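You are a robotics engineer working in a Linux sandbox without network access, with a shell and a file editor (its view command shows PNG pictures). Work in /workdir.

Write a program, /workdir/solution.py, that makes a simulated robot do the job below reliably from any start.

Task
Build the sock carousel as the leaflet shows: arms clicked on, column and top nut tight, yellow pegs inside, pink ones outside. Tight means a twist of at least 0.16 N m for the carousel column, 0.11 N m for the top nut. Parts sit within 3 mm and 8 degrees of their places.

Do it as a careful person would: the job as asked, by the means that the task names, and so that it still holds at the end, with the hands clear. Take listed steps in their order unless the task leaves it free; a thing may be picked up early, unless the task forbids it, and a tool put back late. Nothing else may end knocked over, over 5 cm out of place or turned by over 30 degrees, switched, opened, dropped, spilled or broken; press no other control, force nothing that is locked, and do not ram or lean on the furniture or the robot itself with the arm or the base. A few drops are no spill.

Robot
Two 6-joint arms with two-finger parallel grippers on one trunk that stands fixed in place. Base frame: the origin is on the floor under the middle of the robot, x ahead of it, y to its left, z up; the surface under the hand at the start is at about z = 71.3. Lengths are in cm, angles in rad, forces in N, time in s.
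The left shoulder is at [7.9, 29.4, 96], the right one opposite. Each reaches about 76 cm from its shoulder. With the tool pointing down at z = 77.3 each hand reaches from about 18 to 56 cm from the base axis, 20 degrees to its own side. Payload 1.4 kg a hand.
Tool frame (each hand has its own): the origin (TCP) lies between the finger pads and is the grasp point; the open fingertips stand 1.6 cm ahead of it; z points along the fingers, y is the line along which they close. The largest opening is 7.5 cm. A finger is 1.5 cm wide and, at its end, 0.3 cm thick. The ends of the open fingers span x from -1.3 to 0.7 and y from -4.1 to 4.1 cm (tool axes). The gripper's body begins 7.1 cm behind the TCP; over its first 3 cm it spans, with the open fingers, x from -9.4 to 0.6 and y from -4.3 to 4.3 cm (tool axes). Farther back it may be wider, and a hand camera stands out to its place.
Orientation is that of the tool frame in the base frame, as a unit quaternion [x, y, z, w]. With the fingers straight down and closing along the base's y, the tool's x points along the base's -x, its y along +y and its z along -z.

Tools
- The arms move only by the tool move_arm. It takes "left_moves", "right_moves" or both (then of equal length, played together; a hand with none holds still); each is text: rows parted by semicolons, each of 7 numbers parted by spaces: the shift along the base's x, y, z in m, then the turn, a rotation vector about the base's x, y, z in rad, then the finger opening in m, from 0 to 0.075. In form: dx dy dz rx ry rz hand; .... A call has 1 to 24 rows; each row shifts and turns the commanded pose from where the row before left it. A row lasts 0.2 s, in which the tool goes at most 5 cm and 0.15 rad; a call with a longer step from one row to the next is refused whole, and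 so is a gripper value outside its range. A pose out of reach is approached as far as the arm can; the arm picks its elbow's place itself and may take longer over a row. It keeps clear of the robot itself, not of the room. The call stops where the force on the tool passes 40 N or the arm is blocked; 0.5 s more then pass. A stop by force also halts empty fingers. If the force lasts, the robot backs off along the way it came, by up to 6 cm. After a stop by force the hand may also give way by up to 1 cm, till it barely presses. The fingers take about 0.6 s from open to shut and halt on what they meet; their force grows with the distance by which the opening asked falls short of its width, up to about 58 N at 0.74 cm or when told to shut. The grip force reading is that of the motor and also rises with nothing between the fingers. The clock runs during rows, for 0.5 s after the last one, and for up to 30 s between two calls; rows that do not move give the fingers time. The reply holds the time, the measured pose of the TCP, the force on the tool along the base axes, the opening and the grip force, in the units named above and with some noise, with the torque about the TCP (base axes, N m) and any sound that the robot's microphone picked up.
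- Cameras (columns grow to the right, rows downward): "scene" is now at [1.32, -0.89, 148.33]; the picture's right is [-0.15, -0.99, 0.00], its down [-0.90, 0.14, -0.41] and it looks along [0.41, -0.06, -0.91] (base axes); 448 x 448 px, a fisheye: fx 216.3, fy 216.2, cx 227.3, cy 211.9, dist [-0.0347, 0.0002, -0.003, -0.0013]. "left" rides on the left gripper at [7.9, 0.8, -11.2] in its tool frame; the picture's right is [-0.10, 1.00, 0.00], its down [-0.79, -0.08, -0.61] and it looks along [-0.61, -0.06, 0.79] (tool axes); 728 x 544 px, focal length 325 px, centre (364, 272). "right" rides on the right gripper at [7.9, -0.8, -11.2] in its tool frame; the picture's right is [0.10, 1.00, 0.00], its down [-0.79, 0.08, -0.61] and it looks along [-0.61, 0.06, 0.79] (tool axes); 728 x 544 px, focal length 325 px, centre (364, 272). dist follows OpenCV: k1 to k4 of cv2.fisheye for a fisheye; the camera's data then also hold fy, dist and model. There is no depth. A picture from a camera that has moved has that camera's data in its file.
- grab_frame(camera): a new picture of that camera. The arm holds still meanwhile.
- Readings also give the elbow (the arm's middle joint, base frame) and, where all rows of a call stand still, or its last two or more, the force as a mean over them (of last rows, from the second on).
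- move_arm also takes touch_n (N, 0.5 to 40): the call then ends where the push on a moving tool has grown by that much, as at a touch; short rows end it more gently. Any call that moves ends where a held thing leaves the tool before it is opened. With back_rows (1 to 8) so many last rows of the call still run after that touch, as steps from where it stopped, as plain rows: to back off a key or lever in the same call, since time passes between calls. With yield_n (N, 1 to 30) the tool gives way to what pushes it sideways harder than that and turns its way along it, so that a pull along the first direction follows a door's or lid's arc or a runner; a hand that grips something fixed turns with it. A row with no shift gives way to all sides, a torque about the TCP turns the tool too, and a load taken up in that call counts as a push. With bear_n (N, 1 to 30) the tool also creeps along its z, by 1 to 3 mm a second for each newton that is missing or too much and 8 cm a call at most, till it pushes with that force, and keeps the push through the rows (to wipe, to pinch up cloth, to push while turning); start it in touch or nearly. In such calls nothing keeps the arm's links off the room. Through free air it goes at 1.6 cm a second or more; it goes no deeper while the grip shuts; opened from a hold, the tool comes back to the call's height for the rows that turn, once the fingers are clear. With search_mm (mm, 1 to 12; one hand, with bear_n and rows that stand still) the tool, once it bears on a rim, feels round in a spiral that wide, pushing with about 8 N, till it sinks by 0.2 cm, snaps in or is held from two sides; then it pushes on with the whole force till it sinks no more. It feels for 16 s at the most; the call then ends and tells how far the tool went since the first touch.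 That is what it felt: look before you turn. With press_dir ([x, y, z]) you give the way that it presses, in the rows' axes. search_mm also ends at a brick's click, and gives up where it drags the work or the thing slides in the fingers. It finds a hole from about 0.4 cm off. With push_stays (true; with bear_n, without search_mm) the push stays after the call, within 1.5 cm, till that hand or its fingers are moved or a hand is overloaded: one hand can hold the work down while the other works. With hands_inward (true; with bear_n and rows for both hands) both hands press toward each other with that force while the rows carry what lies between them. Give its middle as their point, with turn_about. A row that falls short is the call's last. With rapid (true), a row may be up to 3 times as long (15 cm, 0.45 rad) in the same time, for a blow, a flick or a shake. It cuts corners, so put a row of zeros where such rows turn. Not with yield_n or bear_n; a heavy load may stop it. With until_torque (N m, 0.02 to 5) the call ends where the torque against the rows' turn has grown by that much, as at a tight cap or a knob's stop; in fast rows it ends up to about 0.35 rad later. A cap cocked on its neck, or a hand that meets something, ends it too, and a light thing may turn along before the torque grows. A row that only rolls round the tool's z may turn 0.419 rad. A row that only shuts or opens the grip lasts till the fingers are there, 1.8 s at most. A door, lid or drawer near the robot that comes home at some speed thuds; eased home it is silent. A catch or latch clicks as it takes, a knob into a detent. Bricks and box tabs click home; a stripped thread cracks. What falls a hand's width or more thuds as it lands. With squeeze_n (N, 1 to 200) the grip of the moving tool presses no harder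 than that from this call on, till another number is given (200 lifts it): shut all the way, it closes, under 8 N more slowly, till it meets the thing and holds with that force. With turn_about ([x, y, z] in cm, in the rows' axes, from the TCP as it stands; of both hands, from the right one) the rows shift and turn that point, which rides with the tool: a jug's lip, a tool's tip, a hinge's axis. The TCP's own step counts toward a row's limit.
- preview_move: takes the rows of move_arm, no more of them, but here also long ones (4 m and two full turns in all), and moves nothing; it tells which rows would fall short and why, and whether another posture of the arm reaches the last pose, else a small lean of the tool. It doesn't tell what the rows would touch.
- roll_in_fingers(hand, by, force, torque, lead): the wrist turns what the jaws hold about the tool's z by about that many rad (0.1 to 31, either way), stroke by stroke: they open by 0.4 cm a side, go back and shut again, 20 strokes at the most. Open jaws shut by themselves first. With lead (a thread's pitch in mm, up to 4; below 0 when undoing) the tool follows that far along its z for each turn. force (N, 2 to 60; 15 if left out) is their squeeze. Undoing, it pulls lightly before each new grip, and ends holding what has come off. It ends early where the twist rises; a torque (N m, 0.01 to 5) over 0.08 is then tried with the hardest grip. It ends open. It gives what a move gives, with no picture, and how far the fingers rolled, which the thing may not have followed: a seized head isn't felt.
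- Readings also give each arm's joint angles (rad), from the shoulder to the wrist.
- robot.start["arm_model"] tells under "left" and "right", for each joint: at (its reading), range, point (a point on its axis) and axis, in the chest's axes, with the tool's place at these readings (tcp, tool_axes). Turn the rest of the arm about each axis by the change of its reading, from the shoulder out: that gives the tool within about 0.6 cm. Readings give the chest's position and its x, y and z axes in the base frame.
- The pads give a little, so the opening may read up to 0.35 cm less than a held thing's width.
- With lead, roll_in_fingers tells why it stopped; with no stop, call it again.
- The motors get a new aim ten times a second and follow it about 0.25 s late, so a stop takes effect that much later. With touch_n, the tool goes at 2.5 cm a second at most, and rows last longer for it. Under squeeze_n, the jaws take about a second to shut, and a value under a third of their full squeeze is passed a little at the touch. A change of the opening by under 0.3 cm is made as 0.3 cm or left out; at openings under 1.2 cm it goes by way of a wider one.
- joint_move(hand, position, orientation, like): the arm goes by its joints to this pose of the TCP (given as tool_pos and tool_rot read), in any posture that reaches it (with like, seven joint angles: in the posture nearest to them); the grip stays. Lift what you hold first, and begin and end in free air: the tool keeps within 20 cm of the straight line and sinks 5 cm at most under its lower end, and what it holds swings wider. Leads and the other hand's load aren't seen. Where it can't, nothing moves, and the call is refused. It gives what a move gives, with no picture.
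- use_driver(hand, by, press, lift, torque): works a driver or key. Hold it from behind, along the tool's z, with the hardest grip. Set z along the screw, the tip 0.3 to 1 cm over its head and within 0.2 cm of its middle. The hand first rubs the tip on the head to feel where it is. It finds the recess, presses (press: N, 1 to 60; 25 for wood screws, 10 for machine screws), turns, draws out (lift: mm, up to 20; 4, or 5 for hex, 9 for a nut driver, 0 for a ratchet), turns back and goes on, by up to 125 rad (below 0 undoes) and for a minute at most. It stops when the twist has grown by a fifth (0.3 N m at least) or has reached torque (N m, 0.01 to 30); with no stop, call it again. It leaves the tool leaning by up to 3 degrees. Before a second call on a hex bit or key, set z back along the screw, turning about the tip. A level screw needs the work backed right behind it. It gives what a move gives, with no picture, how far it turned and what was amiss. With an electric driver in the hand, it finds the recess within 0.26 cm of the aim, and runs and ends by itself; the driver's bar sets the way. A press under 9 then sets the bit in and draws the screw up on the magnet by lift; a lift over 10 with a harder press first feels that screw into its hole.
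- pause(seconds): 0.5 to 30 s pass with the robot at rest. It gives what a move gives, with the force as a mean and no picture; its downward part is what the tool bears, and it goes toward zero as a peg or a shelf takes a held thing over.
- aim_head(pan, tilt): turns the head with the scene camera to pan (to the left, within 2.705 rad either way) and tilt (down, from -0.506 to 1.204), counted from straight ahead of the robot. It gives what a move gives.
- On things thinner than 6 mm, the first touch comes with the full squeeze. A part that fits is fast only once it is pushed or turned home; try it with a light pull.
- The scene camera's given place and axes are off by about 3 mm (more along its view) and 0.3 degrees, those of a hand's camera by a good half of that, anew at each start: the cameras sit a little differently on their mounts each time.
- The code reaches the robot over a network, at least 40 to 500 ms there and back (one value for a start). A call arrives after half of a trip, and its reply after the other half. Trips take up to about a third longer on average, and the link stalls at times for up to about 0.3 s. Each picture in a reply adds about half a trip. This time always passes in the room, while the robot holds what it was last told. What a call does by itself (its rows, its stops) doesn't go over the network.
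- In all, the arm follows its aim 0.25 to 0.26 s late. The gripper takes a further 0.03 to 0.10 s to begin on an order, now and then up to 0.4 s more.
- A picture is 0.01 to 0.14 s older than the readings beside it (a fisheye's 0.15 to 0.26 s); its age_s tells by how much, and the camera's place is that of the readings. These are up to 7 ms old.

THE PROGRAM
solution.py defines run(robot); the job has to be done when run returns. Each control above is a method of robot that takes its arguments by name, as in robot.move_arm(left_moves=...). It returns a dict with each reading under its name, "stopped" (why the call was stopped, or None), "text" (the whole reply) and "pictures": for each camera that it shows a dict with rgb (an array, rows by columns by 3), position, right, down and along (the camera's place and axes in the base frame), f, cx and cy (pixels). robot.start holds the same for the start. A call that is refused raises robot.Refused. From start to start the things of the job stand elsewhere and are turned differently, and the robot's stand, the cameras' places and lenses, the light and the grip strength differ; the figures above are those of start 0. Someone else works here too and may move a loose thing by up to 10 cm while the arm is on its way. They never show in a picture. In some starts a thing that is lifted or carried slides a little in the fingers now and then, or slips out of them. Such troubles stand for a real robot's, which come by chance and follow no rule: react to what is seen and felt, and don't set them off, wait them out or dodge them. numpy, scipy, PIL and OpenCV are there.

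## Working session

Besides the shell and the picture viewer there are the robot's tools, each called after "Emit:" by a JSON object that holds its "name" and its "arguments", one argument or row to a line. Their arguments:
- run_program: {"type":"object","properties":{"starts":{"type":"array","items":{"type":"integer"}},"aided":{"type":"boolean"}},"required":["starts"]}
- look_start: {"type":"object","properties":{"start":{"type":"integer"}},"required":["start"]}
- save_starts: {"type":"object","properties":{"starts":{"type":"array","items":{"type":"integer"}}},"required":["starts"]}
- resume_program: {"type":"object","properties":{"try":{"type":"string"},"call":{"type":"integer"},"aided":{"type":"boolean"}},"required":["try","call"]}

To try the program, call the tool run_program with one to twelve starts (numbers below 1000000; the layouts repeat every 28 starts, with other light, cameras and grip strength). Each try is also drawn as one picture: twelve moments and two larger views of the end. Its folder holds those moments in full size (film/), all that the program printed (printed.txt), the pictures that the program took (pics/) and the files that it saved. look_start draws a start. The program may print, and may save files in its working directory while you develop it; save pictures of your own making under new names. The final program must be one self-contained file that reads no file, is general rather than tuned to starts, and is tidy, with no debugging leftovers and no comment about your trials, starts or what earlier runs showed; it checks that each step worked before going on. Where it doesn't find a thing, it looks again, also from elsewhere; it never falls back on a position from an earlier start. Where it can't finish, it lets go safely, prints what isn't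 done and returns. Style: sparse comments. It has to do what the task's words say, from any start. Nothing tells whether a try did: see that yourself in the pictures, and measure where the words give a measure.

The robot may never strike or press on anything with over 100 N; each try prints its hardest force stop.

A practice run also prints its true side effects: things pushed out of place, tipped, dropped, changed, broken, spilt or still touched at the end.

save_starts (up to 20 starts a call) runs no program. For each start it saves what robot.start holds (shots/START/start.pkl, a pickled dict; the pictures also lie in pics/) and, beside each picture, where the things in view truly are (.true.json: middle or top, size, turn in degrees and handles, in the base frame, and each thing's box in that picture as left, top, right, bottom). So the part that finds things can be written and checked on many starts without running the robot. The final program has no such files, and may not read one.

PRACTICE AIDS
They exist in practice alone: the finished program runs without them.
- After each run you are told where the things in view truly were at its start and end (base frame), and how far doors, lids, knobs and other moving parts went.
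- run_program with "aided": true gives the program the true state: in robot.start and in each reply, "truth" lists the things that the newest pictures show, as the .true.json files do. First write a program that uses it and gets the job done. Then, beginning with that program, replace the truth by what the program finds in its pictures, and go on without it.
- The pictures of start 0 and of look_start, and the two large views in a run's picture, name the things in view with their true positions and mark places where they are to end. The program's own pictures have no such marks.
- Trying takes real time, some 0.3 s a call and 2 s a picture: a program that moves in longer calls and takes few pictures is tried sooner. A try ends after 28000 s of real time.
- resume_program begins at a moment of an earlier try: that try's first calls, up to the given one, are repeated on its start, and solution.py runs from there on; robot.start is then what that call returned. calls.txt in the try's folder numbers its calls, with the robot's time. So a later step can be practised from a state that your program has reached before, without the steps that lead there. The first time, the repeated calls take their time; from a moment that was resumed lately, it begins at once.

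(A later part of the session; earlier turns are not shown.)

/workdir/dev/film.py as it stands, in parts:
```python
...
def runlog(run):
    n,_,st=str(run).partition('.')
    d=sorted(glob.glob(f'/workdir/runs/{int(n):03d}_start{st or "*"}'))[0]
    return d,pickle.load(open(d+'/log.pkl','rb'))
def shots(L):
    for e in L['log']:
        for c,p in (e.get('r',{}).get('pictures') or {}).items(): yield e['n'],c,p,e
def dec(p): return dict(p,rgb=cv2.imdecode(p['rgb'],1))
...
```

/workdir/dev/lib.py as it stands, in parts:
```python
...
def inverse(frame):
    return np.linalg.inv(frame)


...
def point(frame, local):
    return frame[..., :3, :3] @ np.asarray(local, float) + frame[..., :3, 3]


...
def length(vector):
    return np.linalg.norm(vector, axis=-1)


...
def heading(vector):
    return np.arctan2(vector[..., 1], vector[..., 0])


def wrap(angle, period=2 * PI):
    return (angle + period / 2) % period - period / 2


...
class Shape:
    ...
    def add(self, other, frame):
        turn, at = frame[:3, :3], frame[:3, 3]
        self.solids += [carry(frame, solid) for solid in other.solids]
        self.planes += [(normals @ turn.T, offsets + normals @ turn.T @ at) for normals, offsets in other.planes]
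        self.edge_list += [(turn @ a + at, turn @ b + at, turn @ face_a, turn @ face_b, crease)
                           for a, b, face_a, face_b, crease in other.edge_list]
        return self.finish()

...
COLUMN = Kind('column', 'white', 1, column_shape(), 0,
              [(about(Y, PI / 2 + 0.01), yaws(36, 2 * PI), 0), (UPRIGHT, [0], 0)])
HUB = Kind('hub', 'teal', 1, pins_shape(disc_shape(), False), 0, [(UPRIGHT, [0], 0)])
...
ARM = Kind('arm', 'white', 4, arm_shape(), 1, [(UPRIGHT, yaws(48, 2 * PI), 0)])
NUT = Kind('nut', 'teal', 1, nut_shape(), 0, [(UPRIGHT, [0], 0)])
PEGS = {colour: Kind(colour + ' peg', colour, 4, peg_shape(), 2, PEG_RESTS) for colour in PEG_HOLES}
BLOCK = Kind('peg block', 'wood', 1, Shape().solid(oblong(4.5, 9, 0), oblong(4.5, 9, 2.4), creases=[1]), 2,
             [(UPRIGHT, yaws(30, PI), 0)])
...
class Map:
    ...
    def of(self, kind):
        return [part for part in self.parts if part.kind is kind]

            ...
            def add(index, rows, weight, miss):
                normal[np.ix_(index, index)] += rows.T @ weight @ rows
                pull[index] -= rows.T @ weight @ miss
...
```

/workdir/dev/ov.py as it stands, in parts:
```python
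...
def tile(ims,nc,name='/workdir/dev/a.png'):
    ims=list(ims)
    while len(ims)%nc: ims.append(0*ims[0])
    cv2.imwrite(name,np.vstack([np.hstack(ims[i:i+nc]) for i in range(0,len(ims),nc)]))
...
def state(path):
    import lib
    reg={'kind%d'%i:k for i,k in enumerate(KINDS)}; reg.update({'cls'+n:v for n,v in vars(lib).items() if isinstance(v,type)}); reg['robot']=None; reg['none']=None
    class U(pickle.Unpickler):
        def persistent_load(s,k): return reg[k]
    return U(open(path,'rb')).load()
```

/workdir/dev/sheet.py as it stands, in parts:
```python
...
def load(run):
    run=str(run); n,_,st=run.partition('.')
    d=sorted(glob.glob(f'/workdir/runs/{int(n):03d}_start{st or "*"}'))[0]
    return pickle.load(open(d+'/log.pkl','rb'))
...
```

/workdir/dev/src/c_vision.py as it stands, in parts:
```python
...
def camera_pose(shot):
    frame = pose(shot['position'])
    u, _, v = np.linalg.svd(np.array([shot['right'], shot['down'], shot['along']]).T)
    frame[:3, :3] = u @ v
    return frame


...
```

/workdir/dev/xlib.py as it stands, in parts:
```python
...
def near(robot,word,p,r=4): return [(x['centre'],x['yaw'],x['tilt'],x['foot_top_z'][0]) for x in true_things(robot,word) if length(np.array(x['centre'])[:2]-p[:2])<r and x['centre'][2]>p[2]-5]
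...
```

Emit:
{"name": "run_program", "arguments": {
  "starts": [19,20,21,22,23,24,25,26,27],
  "aided": true
}}

```text
start 19: the program ran to its end; ended at 106 s after 43 calls; force stops 0; side effects: none; picture: runs/039_start19/film.png
truly, at the start (base frame, cm): weighted carousel foot middle [37.2, 22.4, 75.8], turned -28.0 degrees; carousel hub middle [59.9, 6.8, 75.1], turned -40.0 degrees; carousel arm middle [40.7, -6.7, 74.5], turned -58.0 degrees; carousel arm middle [43.4, 0.7, 74.5], turned -47.0 degrees; carousel arm middle [51.8, 16.2, 74.5], turned -46.0 degrees; carousel arm middle [46.7, 4.9, 74.5], turned 140.0 degrees; yellow sock peg middle [65.7, 3.1, 76.6], turned -159.0 degrees; yellow sock peg middle [64.8, -18.7, 76.6], turned -14.0 degrees; yellow sock peg middle [67.5, -4.8, 76.6], turned -127.0 degrees; yellow sock peg middle [45.3, -17.2, 76.6], turned -170.0 degrees; pink sock peg middle [62.4, -15.1, 76.6], turned -146.0 degrees; pink sock peg middle [45.6, 12.2, 76.6], turned 6.0 degrees; pink sock peg middle [54.7, -19.0, 76.6], turned 97.0 degrees; carousel column middle [33.1, 3.1, 75.6], turned -113.0 degrees; top nut middle [73.6, -2.3, 75.0], turned -66.0 degrees; peg block middle [54.4, -8.5, 75.2], turned -45.0 degrees
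truly, at the end (base frame, cm): weighted carousel foot middle [37.2, 22.4, 75.8], turned -28.0 degrees; carousel hub middle [59.9, 6.8, 75.1], turned -40.0 degrees; carousel arm middle [40.7, -6.7, 74.5], turned -58.0 degrees; carousel arm middle [43.4, 0.7, 74.5], turned -47.0 degrees; carousel arm middle [51.8, 16.2, 74.5], turned -46.0 degrees; carousel arm middle [46.7, 4.9, 74.5], turned 140.0 degrees; yellow sock peg middle [65.7, 3.1, 76.6], turned -159.0 degrees; yellow sock peg middle [64.8, -18.7, 76.6], turned -14.0 degrees; yellow sock peg middle [67.5, -4.8, 76.6], turned -127.0 degrees; yellow sock peg middle [45.3, -17.2, 76.6], turned -170.0 degrees; pink sock peg middle [62.4, -15.1, 76.6], turned -146.0 degrees; pink sock peg middle [45.6, 12.2, 76.6], turned 6.0 degrees; pink sock peg middle [54.7, -19.0, 76.6], turned 97.0 degrees; pink sock peg middle [49.3, -4.4, 76.6], turned 142.0 degrees; carousel column middle [33.1, 3.1, 75.6], turned -113.0 degrees; top nut middle [73.6, -2.3, 75.0], turned -66.0 degrees
== state 43 t=106 cpu=19 []

start 20: the program ran to its end; ended at 129 s after 50 calls; force stops 0; side effects: none; picture: runs/039_start20/film.png
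truly, at the start (base frame, cm): weighted carousel foot middle [32.2, 23.9, 75.8], turned -66.0 degrees; carousel hub middle [55.3, 11.5, 75.1], turned 93.0 degrees; carousel arm middle [32.7, 1.6, 74.5], turned 179.0 degrees; carousel arm middle [72.1, -1.7, 74.5], turned -66.0 degrees; carousel arm middle [42.5, 7.1, 74.5], turned -44.0 degrees; carousel arm middle [41.2, 3.7, 74.5], turned -42.0 degrees; yellow sock peg middle [61.6, 4.9, 76.6], turned -96.0 degrees; yellow sock peg middle [65.9, 7.3, 76.6], turned -172.0 degrees; yellow sock peg middle [39.4, -9.3, 76.6], turned -77.0 degrees; yellow sock peg middle [48.2, 17.3, 76.6], turned 10.0 degrees; pink sock peg middle [63.2, 10.0, 76.6], turned -118.0 degrees; pink sock peg middle [46.6, 21.7, 76.6], turned -35.0 degrees; pink sock peg middle [29.5, 7.9, 76.6], turned -123.0 degrees; pink sock peg middle [40.2, -3.8, 76.6], turned 139.0 degrees; carousel column middle [43.8, 12.7, 75.6], turned -54.0 degrees; top nut middle [58.4, -17.2, 75.0], turned -22.0 degrees
truly, at the end (base frame, cm): weighted carousel foot middle [32.2, 23.9, 75.8], turned -66.0 degrees; carousel hub middle [55.3, 11.5, 75.1], turned 93.0 degrees; carousel arm middle [32.7, 1.6, 74.5], turned 179.0 degrees; carousel arm middle [72.1, -1.7, 74.5], turned -66.0 degrees; carousel arm middle [42.5, 7.1, 74.5], turned -44.0 degrees; carousel arm middle [41.2, 3.7, 74.5], turned -42.0 degrees; yellow sock peg middle [61.6, 4.9, 76.6], turned -96.0 degrees; yellow sock peg middle [65.9, 7.3, 76.6], turned -172.0 degrees; yellow sock peg middle [39.4, -9.3, 76.6], turned -77.0 degrees; yellow sock peg middle [48.2, 17.3, 76.6], turned 10.0 degrees; pink sock peg middle [63.2, 10.0, 76.6], turned -118.0 degrees; pink sock peg middle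 [46.6, 21.7, 76.6], turned -35.0 degrees; pink sock peg middle [40.2, -3.8, 76.6], turned 139.0 degrees; carousel column middle [43.8, 12.7, 75.6], turned -54.0 degrees; top nut middle [58.4, -17.2, 75.0], turned -22.0 degrees; peg block middle [50.9, -4.9, 75.2], turned -45.0 degrees
[50] search arm 4 4
== state 50 t=128 cpu=23 []

start 21: the program ran to its end; ended at 123 s after 46 calls; force stops 0; side effects: none; picture: runs/039_start21/film.png
truly, at the start (base frame, cm): weighted carousel foot middle [38.0, 16.8, 75.8], turned -156.0 degrees; carousel hub middle [60.1, -0.2, 75.1], turned -29.0 degrees; carousel arm middle [33.5, -1.9, 74.5], turned 31.0 degrees; carousel arm middle [41.2, -6.4, 74.5], turned 133.0 degrees; carousel arm middle [45.8, -2.4, 74.5], turned -42.0 degrees; carousel arm middle [49.7, -0.9, 74.5], turned -43.0 degrees; yellow sock peg middle [54.3, 9.3, 76.6], turned -135.0 degrees; yellow sock peg middle [68.4, -12.5, 76.6], turned -97.0 degrees; yellow sock peg middle [35.7, -7.9, 76.6], turned -100.0 degrees; yellow sock peg middle [38.1, -15.3, 76.6], turned 51.0 degrees; pink sock peg middle [58.3, -26.2, 76.6], turned 13.0 degrees; pink sock peg middle [36.3, -12.3, 76.6], turned -142.0 degrees; pink sock peg middle [72.8, -15.8, 76.6], turned -104.0 degrees; pink sock peg middle [25.9, 5.8, 76.6], turned -135.0 degrees; carousel column middle [50.8, 5.7, 75.6], turned 131.0 degrees; top nut middle [66.8, -6.1, 75.0], turned 140.0 degrees
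truly, at the end (base frame, cm): weighted carousel foot middle [38.0, 16.8, 75.8], turned -156.0 degrees; carousel hub middle [60.1, -0.2, 75.1], turned -29.0 degrees; carousel arm middle [33.5, -1.9, 74.5], turned 31.0 degrees; carousel arm middle [41.2, -6.4, 74.5], turned 133.0 degrees; carousel arm middle [45.8, -2.4, 74.5], turned -42.0 degrees; carousel arm middle [49.7, -0.9, 74.5], turned -43.0 degrees; yellow sock peg middle [54.3, 9.3, 76.6], turned -135.0 degrees; yellow sock peg middle [68.4, -12.5, 76.6], turned -97.0 degrees; yellow sock peg middle [35.7, -7.9, 76.6], turned -100.0 degrees; yellow sock peg middle [38.1, -15.3, 76.6], turned 51.0 degrees; pink sock peg middle [58.3, -26.2, 76.6], turned 13.0 degrees; pink sock peg middle [36.3, -12.3, 76.6], turned -142.0 degrees; pink sock peg middle [72.8, -15.8, 76.6], turned -104.0 degrees; pink sock peg middle [25.9, 5.8, 76.6], turned -135.0 degrees; carousel column middle [50.8, 5.7, 75.6], turned 131.0 degrees; top nut middle [66.8, -6.1, 75.0], turned 140.0 degrees
== state 46 t=123 cpu=20 []

start 22: the program ran to its end; ended at 158 s after 61 calls; force stops 0; side effects: none; picture: runs/039_start22/film.png
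truly, at the start (base frame, cm): weighted carousel foot middle [35.2, 18.6, 75.8], turned -56.0 degrees; carousel hub middle [63.7, 5.9, 75.1], turned 51.0 degrees; carousel arm middle [42.1, -9.0, 74.5], turned -22.0 degrees; carousel arm middle [46.6, -3.6, 74.5], turned -54.0 degrees; carousel arm middle [47.8, 1.6, 74.5], turned -42.0 degrees; carousel arm middle [47.5, 8.9, 74.5], turned -46.0 degrees; yellow sock peg middle [55.8, -16.4, 77.2], turned 130.0 degrees; yellow sock peg middle [39.7, 3.7, 76.6], turned 158.0 degrees; yellow sock peg middle [53.7, -22.3, 76.6], turned 140.0 degrees; yellow sock peg middle [69.3, 2.5, 76.6], turned -168.0 degrees; pink sock peg middle [68.4, -23.2, 76.6], turned 175.0 degrees; pink sock peg middle [45.7, 27.1, 76.6], turned 137.0 degrees; pink sock peg middle [26.6, 9.5, 76.6], turned -93.0 degrees; carousel column middle [56.4, 14.6, 75.6], turned 172.0 degrees; top nut middle [69.9, -15.0, 75.0], turned 105.0 degrees; crank grip middle [27.6, 33.9, 75.7], turned 135.0 degrees
truly, at the end (base frame, cm): weighted carousel foot middle [35.2, 18.6, 75.8], turned -56.0 degrees; carousel hub middle [63.7, 5.9, 75.1], turned 51.0 degrees; carousel arm middle [42.1, -9.0, 74.5], turned -22.0 degrees; carousel arm middle [46.6, -3.6, 74.5], turned -54.0 degrees; carousel arm middle [47.8, 1.6, 74.5], turned -42.0 degrees; carousel arm middle [47.5, 8.9, 74.5], turned -46.0 degrees; yellow sock peg middle [55.8, -16.4, 77.2], turned 130.0 degrees; yellow sock peg middle [69.3, 2.5, 76.6], turned -168.0 degrees; pink sock peg middle [68.4, -23.2, 76.6], turned 175.0 degrees; pink sock peg middle [45.7, 27.1, 76.6], turned 137.0 degrees; pink sock peg middle [55.9, 3.2, 76.6], turned 178.0 degrees; carousel column middle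 [56.4, 14.6, 75.6], turned 172.0 degrees; top nut middle [69.9, -15.0, 75.0], turned 105.0 degrees; peg block middle [55.9, -13.0, 75.2], turned -47.0 degrees; winch bridge middle [8.1, 46.3, 74.4], turned -45.0 degrees; winch plate middle [17.3, 55.5, 77.9], turned -45.0 degrees
[48] search yellow peg 3 4
[53] search yellow peg 3 4
[57] search yellow peg 3 4
[61] search yellow peg 3 4
== state 61 t=158 cpu=25 []

start 23: the program ran to its end; ended at 96 s after 43 calls; force stops 0; side effects: none; picture: runs/039_start23/film.png
truly, at the start (base frame, cm): weighted carousel foot middle [31.0, 19.2, 75.8], turned -56.0 degrees; carousel hub middle [55.6, 7.6, 75.1], turned -35.0 degrees; carousel arm middle [38.2, -8.1, 74.5], turned -44.0 degrees; carousel arm middle [38.9, -3.6, 74.5], turned -46.0 degrees; carousel arm middle [42.0, 1.0, 74.5], turned -68.0 degrees; carousel arm middle [48.8, 3.1, 74.5], turned 133.0 degrees; yellow sock peg middle [66.7, -2.7, 76.6], turned 136.0 degrees; yellow sock peg middle [60.6, 3.0, 76.6], turned -155.0 degrees; yellow sock peg middle [70.9, -0.1, 76.6], turned -103.0 degrees; yellow sock peg middle [51.7, -21.8, 76.6], turned -85.0 degrees; pink sock peg middle [20.8, 13.7, 76.6], turned -123.0 degrees; pink sock peg middle [27.7, -0.7, 76.6], turned 28.0 degrees; pink sock peg middle [55.9, -3.1, 76.6], turned 70.0 degrees; carousel column middle [46.6, 13.9, 75.6], turned -154.0 degrees; top nut middle [63.3, -19.8, 75.0], turned -61.0 degrees; peg block middle [50.9, -12.0, 75.2], turned -45.0 degrees
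truly, at the end (base frame, cm): weighted carousel foot middle [31.0, 19.2, 75.8], turned -56.0 degrees; carousel hub middle [55.6, 7.6, 75.1], turned -35.0 degrees; carousel arm middle [38.2, -8.1, 74.5], turned -44.0 degrees; carousel arm middle [38.9, -3.6, 74.5], turned -46.0 degrees; carousel arm middle [42.0, 1.0, 74.5], turned -68.0 degrees; carousel arm middle [48.8, 3.1, 74.5], turned 133.0 degrees; yellow sock peg middle [66.7, -2.7, 76.6], turned 136.0 degrees; yellow sock peg middle [60.6, 3.0, 76.6], turned -155.0 degrees; yellow sock peg middle [70.9, -0.1, 76.6], turned -103.0 degrees; pink sock peg middle [55.9, -3.1, 76.6], turned 70.0 degrees; carousel column middle [46.6, 13.9, 75.6], turned -154.0 degrees; top nut middle [63.3, -19.8, 75.0], turned -61.0 degrees; carousel leaflet middle [59.0, 25.0, 87.3], turned -45.0 degrees; peg block middle [50.9, -12.0, 75.2], turned -45.0 degrees; spacer sleeve middle [23.3, 49.5, 76.3], turned -45.0 degrees; winch leaflet middle [21.8, 67.1, 88.7], turned -45.0 degrees
== state 43 t=96 cpu=19 []

start 24: the program ran to its end; ended at 96 s after 44 calls; force stops 0; side effects: none; picture: runs/039_start24/film.png
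truly, at the start (base frame, cm): weighted carousel foot middle [27.1, 26.0, 75.8], turned -27.0 degrees; carousel hub middle [56.7, 10.4, 75.1], turned 149.0 degrees; carousel arm middle [33.0, 3.6, 74.5], turned -47.0 degrees; carousel arm middle [38.1, 5.3, 74.5], turned -50.0 degrees; carousel arm middle [38.5, 11.5, 74.5], turned -36.0 degrees; carousel arm middle [42.0, 14.3, 74.5], turned -43.0 degrees; yellow sock peg middle [57.1, -6.0, 76.6], turned 179.0 degrees; yellow sock peg middle [33.8, -2.7, 76.6], turned 138.0 degrees; yellow sock peg middle [41.0, 23.3, 76.6], turned -23.0 degrees; yellow sock peg middle [68.7, 5.2, 76.6], turned -172.0 degrees; pink sock peg middle [49.9, -10.1, 76.6], turned -149.0 degrees; pink sock peg middle [54.8, -9.4, 76.6], turned 89.0 degrees; pink sock peg middle [45.8, -15.5, 76.6], turned 17.0 degrees; pink sock peg middle [24.9, 7.7, 76.6], turned 138.0 degrees; carousel column middle [44.9, 18.7, 75.6], turned 170.0 degrees; top nut middle [71.1, 14.0, 75.0], turned 109.0 degrees
truly, at the end (base frame, cm): weighted carousel foot middle [27.1, 26.0, 75.8], turned -27.0 degrees; carousel hub middle [56.7, 10.4, 75.1], turned 149.0 degrees; carousel arm middle [33.0, 3.6, 74.5], turned -47.0 degrees; carousel arm middle [38.1, 5.3, 74.5], turned -50.0 degrees; carousel arm middle [38.5, 11.5, 74.5], turned -36.0 degrees; carousel arm middle [42.0, 14.3, 74.5], turned -43.0 degrees; yellow sock peg middle [57.1, -6.0, 76.6], turned 179.0 degrees; yellow sock peg middle [33.8, -2.7, 76.6], turned 138.0 degrees; yellow sock peg middle [68.7, 5.2, 76.6], turned -172.0 degrees; pink sock peg middle [49.9, -10.1, 76.6], turned -149.0 degrees; pink sock peg middle [54.8, -9.4, 76.6], turned 89.0 degrees; pink sock peg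 middle [45.8, -15.5, 76.6], turned 17.0 degrees; carousel column middle [44.9, 18.7, 75.6], turned 170.0 degrees; top nut middle [71.1, 14.0, 75.0], turned 109.0 degrees; peg block middle [47.4, -1.4, 75.2], turned -45.0 degrees; thumb nut middle [15.2, 55.5, 74.7], turned 135.0 degrees
== state 44 t=96 cpu=19 []

start 25: the program ran to its end; ended at 98 s after 43 calls; force stops 0; side effects: none; picture: runs/039_start25/film.png
truly, at the start (base frame, cm): weighted carousel foot middle [23.6, 21.5, 75.8], turned -43.0 degrees; carousel hub middle [48.9, 9.7, 75.1], turned 156.0 degrees; carousel arm middle [24.4, 6.0, 74.5], turned 133.0 degrees; carousel arm middle [34.8, -4.4, 74.5], turned 164.0 degrees; carousel arm middle [38.2, 4.3, 74.5], turned -51.0 degrees; carousel arm middle [41.5, 8.3, 74.5], turned -45.0 degrees; yellow sock peg middle [36.9, -15.0, 76.6], turned 117.0 degrees; yellow sock peg middle [30.4, 13.3, 76.6], turned -25.0 degrees; yellow sock peg middle [58.7, -17.1, 76.6], turned 142.0 degrees; yellow sock peg middle [42.4, -3.5, 76.6], turned -9.0 degrees; pink sock peg middle [54.2, 2.3, 76.6], turned -78.0 degrees; pink sock peg middle [62.1, 1.3, 76.6], turned -72.0 degrees; pink sock peg middle [61.7, -9.6, 76.6], turned -140.0 degrees; pink sock peg middle [50.0, -20.3, 76.6], turned 99.0 degrees; carousel column middle [36.0, 27.4, 75.6], turned -179.0 degrees; top nut middle [68.1, 5.3, 75.0], turned 16.0 degrees
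truly, at the end (base frame, cm): weighted carousel foot middle [23.6, 21.5, 75.8], turned -43.0 degrees; carousel hub middle [48.9, 9.7, 75.1], turned 156.0 degrees; carousel arm middle [24.4, 6.0, 74.5], turned 133.0 degrees; carousel arm middle [34.8, -4.4, 74.5], turned 164.0 degrees; carousel arm middle [38.2, 4.3, 74.5], turned -51.0 degrees; carousel arm middle [41.5, 8.3, 74.5], turned -45.0 degrees; yellow sock peg middle [36.9, -15.0, 76.6], turned 117.0 degrees; yellow sock peg middle [30.4, 13.3, 76.6], turned -25.0 degrees; yellow sock peg middle [58.7, -17.1, 76.6], turned 142.0 degrees; yellow sock peg middle [42.4, -3.5, 76.6], turned -9.0 degrees; pink sock peg middle [54.2, 2.3, 76.6], turned -78.0 degrees; pink sock peg middle [62.1, 1.3, 76.6], turned -72.0 degrees; pink sock peg middle [61.7, -9.6, 76.6], turned -140.0 degrees; carousel column middle [36.0, 27.4, 75.6], turned -179.0 degrees; top nut middle [68.1, 5.3, 75.0], turned 16.0 degrees; peg block middle [47.4, -8.5, 75.2], turned -45.0 degrees
== state 43 t=98 cpu=17 []

start 26: the program ran to its end; ended at 101 s after 44 calls; force stops 0; side effects: none; picture: runs/039_start26/film.png
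truly, at the start (base frame, cm): weighted carousel foot middle [29.6, 15.0, 75.8], turned -48.0 degrees; carousel hub middle [55.8, 3.9, 75.1], turned -31.0 degrees; carousel arm middle [66.4, -16.1, 74.5], turned -67.0 degrees; carousel arm middle [26.3, 4.1, 74.5], turned 142.0 degrees; carousel arm middle [37.9, -1.2, 74.5], turned 102.0 degrees; carousel arm middle [42.8, 5.5, 74.5], turned -49.0 degrees; yellow sock peg middle [45.7, 10.6, 76.6], turned 139.0 degrees; yellow sock peg middle [56.3, -26.9, 76.6], turned 59.0 degrees; yellow sock peg middle [63.7, -4.4, 76.6], turned -68.0 degrees; yellow sock peg middle [41.7, 13.4, 76.6], turned 51.0 degrees; pink sock peg middle [41.0, -10.0, 76.6], turned 162.0 degrees; pink sock peg middle [48.6, 0.5, 76.6], turned 20.0 degrees; pink sock peg middle [46.6, -5.7, 76.6], turned 72.0 degrees; pink sock peg middle [48.5, -23.9, 76.6], turned 30.0 degrees; carousel column middle [51.4, 13.9, 75.6], turned 117.0 degrees; top nut middle [72.0, -3.8, 75.0], turned 14.0 degrees
truly, at the end (base frame, cm): weighted carousel foot middle [29.6, 15.0, 75.8], turned -48.0 degrees; carousel hub middle [55.8, 3.9, 75.1], turned -31.0 degrees; carousel arm middle [66.4, -16.1, 74.5], turned -67.0 degrees; carousel arm middle [26.3, 4.1, 74.5], turned 142.0 degrees; carousel arm middle [37.9, -1.2, 74.5], turned 102.0 degrees; carousel arm middle [42.8, 5.5, 74.5], turned -49.0 degrees; yellow sock peg middle [45.7, 10.6, 76.6], turned 139.0 degrees; yellow sock peg middle [56.3, -26.9, 76.6], turned 59.0 degrees; yellow sock peg middle [63.7, -4.4, 76.6], turned -68.0 degrees; yellow sock peg middle [41.7, 13.4, 76.6], turned 51.0 degrees; pink sock peg middle [41.0, -10.0, 76.6], turned 162.0 degrees; pink sock peg middle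 [48.6, 0.5, 76.6], turned 20.0 degrees; pink sock peg middle [46.6, -5.7, 76.6], turned 72.0 degrees; pink sock peg middle [48.5, -23.9, 76.6], turned 30.0 degrees; carousel column middle [51.4, 13.9, 75.6], turned 117.0 degrees; top nut middle [72.0, -3.8, 75.0], turned 14.0 degrees
== state 44 t=100 cpu=19 []

start 27: the program ran to its end; ended at 113 s after 45 calls; force stops 0; side effects: none; picture: runs/039_start27/film.png
truly, at the start (base frame, cm): weighted carousel foot middle [34.2, 18.5, 75.8], turned -54.0 degrees; carousel hub middle [60.9, 0.2, 75.1], turned 139.0 degrees; carousel arm middle [36.4, -14.3, 74.5], turned 132.0 degrees; carousel arm middle [38.2, -2.8, 74.5], turned -44.0 degrees; carousel arm middle [24.1, 4.3, 74.5], turned -79.0 degrees; carousel arm middle [42.4, 5.9, 74.5], turned 53.0 degrees; yellow sock peg middle [44.4, -8.0, 76.6], turned 45.0 degrees; yellow sock peg middle [29.3, 8.0, 76.6], turned 13.0 degrees; yellow sock peg middle [65.6, -18.8, 76.6], turned -136.0 degrees; yellow sock peg middle [70.7, 0.2, 76.6], turned -176.0 degrees; pink sock peg middle [55.0, -21.3, 76.6], turned -168.0 degrees; pink sock peg middle [43.5, -22.4, 76.6], turned 61.0 degrees; pink sock peg middle [65.9, -10.9, 76.6], turned 45.0 degrees; pink sock peg middle [30.5, -4.8, 76.6], turned 82.0 degrees; carousel column middle [49.0, 13.6, 79.9], turned 126.0 degrees; top nut middle [48.5, 1.9, 75.0], turned -101.0 degrees
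truly, at the end (base frame, cm): weighted carousel foot middle [34.2, 18.5, 75.8], turned -54.0 degrees; carousel hub middle [60.9, 0.2, 75.1], turned 139.0 degrees; carousel arm middle [36.4, -14.3, 74.5], turned 132.0 degrees; carousel arm middle [38.2, -2.8, 74.5], turned -44.0 degrees; carousel arm middle [24.1, 4.3, 74.5], turned -79.0 degrees; carousel arm middle [42.4, 5.9, 74.5], turned 53.0 degrees; yellow sock peg middle [65.6, -18.8, 76.6], turned -136.0 degrees; yellow sock peg middle [70.7, 0.2, 76.6], turned -176.0 degrees; pink sock peg middle [55.0, -21.3, 76.6], turned -168.0 degrees; pink sock peg middle [43.5, -22.4, 76.6], turned 61.0 degrees; pink sock peg middle [65.9, -10.9, 76.6], turned 45.0 degrees; pink sock peg middle [30.5, -4.8, 76.6], turned 82.0 degrees; carousel column middle [49.0, 13.6, 79.9], turned 126.0 degrees; top nut middle [48.5, 1.9, 75.0], turned -101.0 degrees; peg block middle [50.9, -12.0, 75.2], turned -45.0 degrees; winch leaflet middle [21.8, 67.1, 88.7], turned -45.0 degrees
== state 45 t=113 cpu=19 []
```

```bash
cd /workdir; cat > dev/truthdb.py <<'E'
import sys,glob,pickle,json; sys.path.insert(0,'/workdir/dev')
from ov import *
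DB={}
for d in sorted(glob.glob('/workdir/runs/03[789]_start*'),key=lambda d:int(d.split('start')[1])):
    s=int(d.split('start')[1]); L=pickle.load(open(d+'/log.pkl','rb')); T={}
    for r in [L['start']]+[e['r'] for e in L['log'] if 'r' in e]:
        for t in r.get('truth') or []: T[(t['name'],tuple(np.round(np.array(t['centre'])/0.7)))]=t
    st=glob.glob(d+'/state_*.pkl')[0]; W=state(st)
    U=[]
    for t in T.values():
        if not any(u['name']==t['name'] and np.linalg.norm(np.array(u['centre'])-t['centre'])<0.5 for u in U): U.append(t)
    DB[s]=dict(things=U,state=st)
    NAMES={'carousel hub':HUB,'carousel arm':ARM,'yellow sock peg':PEGS['yellow'],'pink sock peg':PEGS['pink'],'carousel column':COLUMN,'top nut':NUT,'peg block':BLOCK}
    errs=[];msg=[];used=set()
    for t in U:
        if t['name'] in NAMES:
            c=np.array(t['centre']); ps=W.map.of(NAMES[t['name']]); p=min(ps,key=lambda p:length(p.middle-c),default=None)
            if p is None or length(p.middle-c)>2: msg.append('MISSING %s %s tilt %s'%(t['name'],c,t['tilt'])); continue
            used.add(p); errs.append((p.middle-c)[:2])
            if not(p.looks and p.merit>0.5): msg.append('unsure %s %s looks %d merit %.2f'%(t['name'],c,p.looks,p.merit))
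            if p.kind is ARM and abs(wrap(heading(p.frame[:3,0])-np.radians(t['yaw'])))>0.1: msg.append('ARM YAW %s %.0f %.0f'%(c,heading(p.frame[:3,0])*57.3,t['yaw']))
            if t['tilt']>3 and p.kind is not COLUMN: msg.append('tilted %s %s %s'%(t['name'],c,t['tilt']))
    for p in W.map.parts:
        if p not in used: msg.append('GHOST %s %s %d %.2f'%(p.kind.name,p.middle,p.looks,p.merit))
    errs=np.array(errs); print(s,len(errs),'mean',errs.mean(0),'max dev %.2f'%length(errs-errs.mean(0)).max(),*msg,sep=' | ')
pickle.dump(DB,open('/workdir/dev/truth.pkl','wb'))
E
python3 dev/truthdb.py
```

```text
0 | 16 | mean | [ 0.118 -0.033] | max dev 0.12
1 | 16 | mean | [0.244 0.027] | max dev 0.10
2 | 16 | mean | [ 0.203 -0.26 ] | max dev 0.11
3 | 16 | mean | [-0.616  0.066] | max dev 0.35
4 | 16 | mean | [-0.336  0.004] | max dev 0.38 | ARM YAW [32.4 -6.7 74.5] 146 -34
5 | 16 | mean | [0.157 0.161] | max dev 0.19
6 | 16 | mean | [-0.213 -0.077] | max dev 0.13 | ARM YAW [30.2  2.2 74.5] -138 42
7 | 14 | mean | [-0.659 -0.179] | max dev 0.25 | MISSING yellow sock peg [ 47.4 -14.7  76. ] tilt 47 | MISSING peg block [ 54.4 -15.6  75.2] tilt 0 | GHOST yellow peg [ 45.595 -16.053  74.591] 1 0.71
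8 | 16 | mean | [-0.543 -0.027] | max dev 0.55 | ARM YAW [ 36.8 -55.8  74.5] 86 -95 | ARM YAW [ 44.9 -30.   74.5] 88 -92
9 | 16 | mean | [-0.678  0.186] | max dev 0.18
10 | 16 | mean | [ 0.43  -0.016] | max dev 0.40 | ARM YAW [ 20.4 -10.3  74.5] 89 -92
11 | 16 | mean | [0.238 0.149] | max dev 0.17
12 | 16 | mean | [-0.342  0.211] | max dev 0.16 | ARM YAW [34.8 -3.  74.5] 147 -32
13 | 16 | mean | [-0.531 -0.164] | max dev 0.09
14 | 16 | mean | [-0.472  0.16 ] | max dev 0.51 | ARM YAW [ 49.7 -16.5  74.5] 98 -82
15 | 16 | mean | [-0.205  0.272] | max dev 0.18
16 | 16 | mean | [0.394 0.108] | max dev 0.22
17 | 16 | mean | [0.578 0.1  ] | max dev 0.47
18 | 15 | mean | [-0.353  0.272] | max dev 1.10 | MISSING carousel arm [38.8  3.6 74.5] tilt 0 | GHOST arm [36.902  4.906 74.5  ] 1 0.60
19 | 16 | mean | [ 0.094 -0.313] | max dev 0.17
20 | 16 | mean | [ 0.445 -0.005] | max dev 0.54 | ARM YAW [72.1 -1.7 74.5] 113 -66
21 | 16 | mean | [0.472 0.058] | max dev 0.25
22 | 14 | mean | [0.216 0.218] | max dev 0.24 | MISSING yellow sock peg [ 55.8 -16.4  77.2] tilt 0 | MISSING carousel column [56.4 14.6 75.6] tilt 91 | GHOST column [56.271 11.461 75.597] 1 0.75
23 | 16 | mean | [-0.035 -0.232] | max dev 0.50 | ARM YAW [38.2 -8.1 74.5] 136 -44
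24 | 16 | mean | [ 0.014 -0.04 ] | max dev 0.78 | ARM YAW [33.   3.6 74.5] 133 -47
25 | 16 | mean | [-0.222  0.059] | max dev 0.31
26 | 16 | mean | [-0.671 -0.199] | max dev 0.12
27 | 16 | mean | [0.549 0.167] | max dev 0.19
```

```bash
cd /workdir; cat > dev/near.py <<'E'
"""dev/near.py RUN 'x,y,z' n half : crops of the pictures nearest to a point"""
import sys; sys.path.insert(0,'/workdir/dev')
from ov import *
out=[]
for spec in sys.argv[1].split():
  run,_,pt=spec.partition('@'); d,L=runlog(run); P=np.array(eval(pt),float); n=int(sys.argv[2]); half=float(sys.argv[3]); c=[]
  for k,cam,p,e in shots(L):
    if cam=='scene': continue
    F=camera_pose(p); l=point(inverse(F),P)
    if l[2]<3: continue
    u=l[:2]/l[2]*p['f']+[p['cx'],p['cy']]
    if 30<u[0]<700 and 20<u[1]<330: c.append((l[2],k,u,p))
  c.sort(key=lambda x:x[0]); ims=[]
  for z,k,u,p in c[:n]:
    r=half*p['f']/z; s=200/r; im=cv2.warpAffine(dec(p)['rgb'][...,::-1],np.float32([[s,0,200-s*u[0]],[0,s,200-s*u[1]]]),(400,400),flags=cv2.INTER_CUBIC); im=np.uint8(255*(im/255.)**0.7)
    cv2.putText(im,'%s %d z%.0f'%(run,k,z),(5,20),0,0.6,(0,255,255),2); ims.append(im)
  out+=ims+[np.zeros((400,400,3),np.uint8)]*(n-len(ims))
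tile(out,n)
E
python3 dev/near.py "37.7@47.4,-14.7,76 39.22@55.8,-16.4,77 39.22@56.4,14.6,75.6 38.18@38.8,3.6,74.5" 4 9
```

```text
(no output)
```

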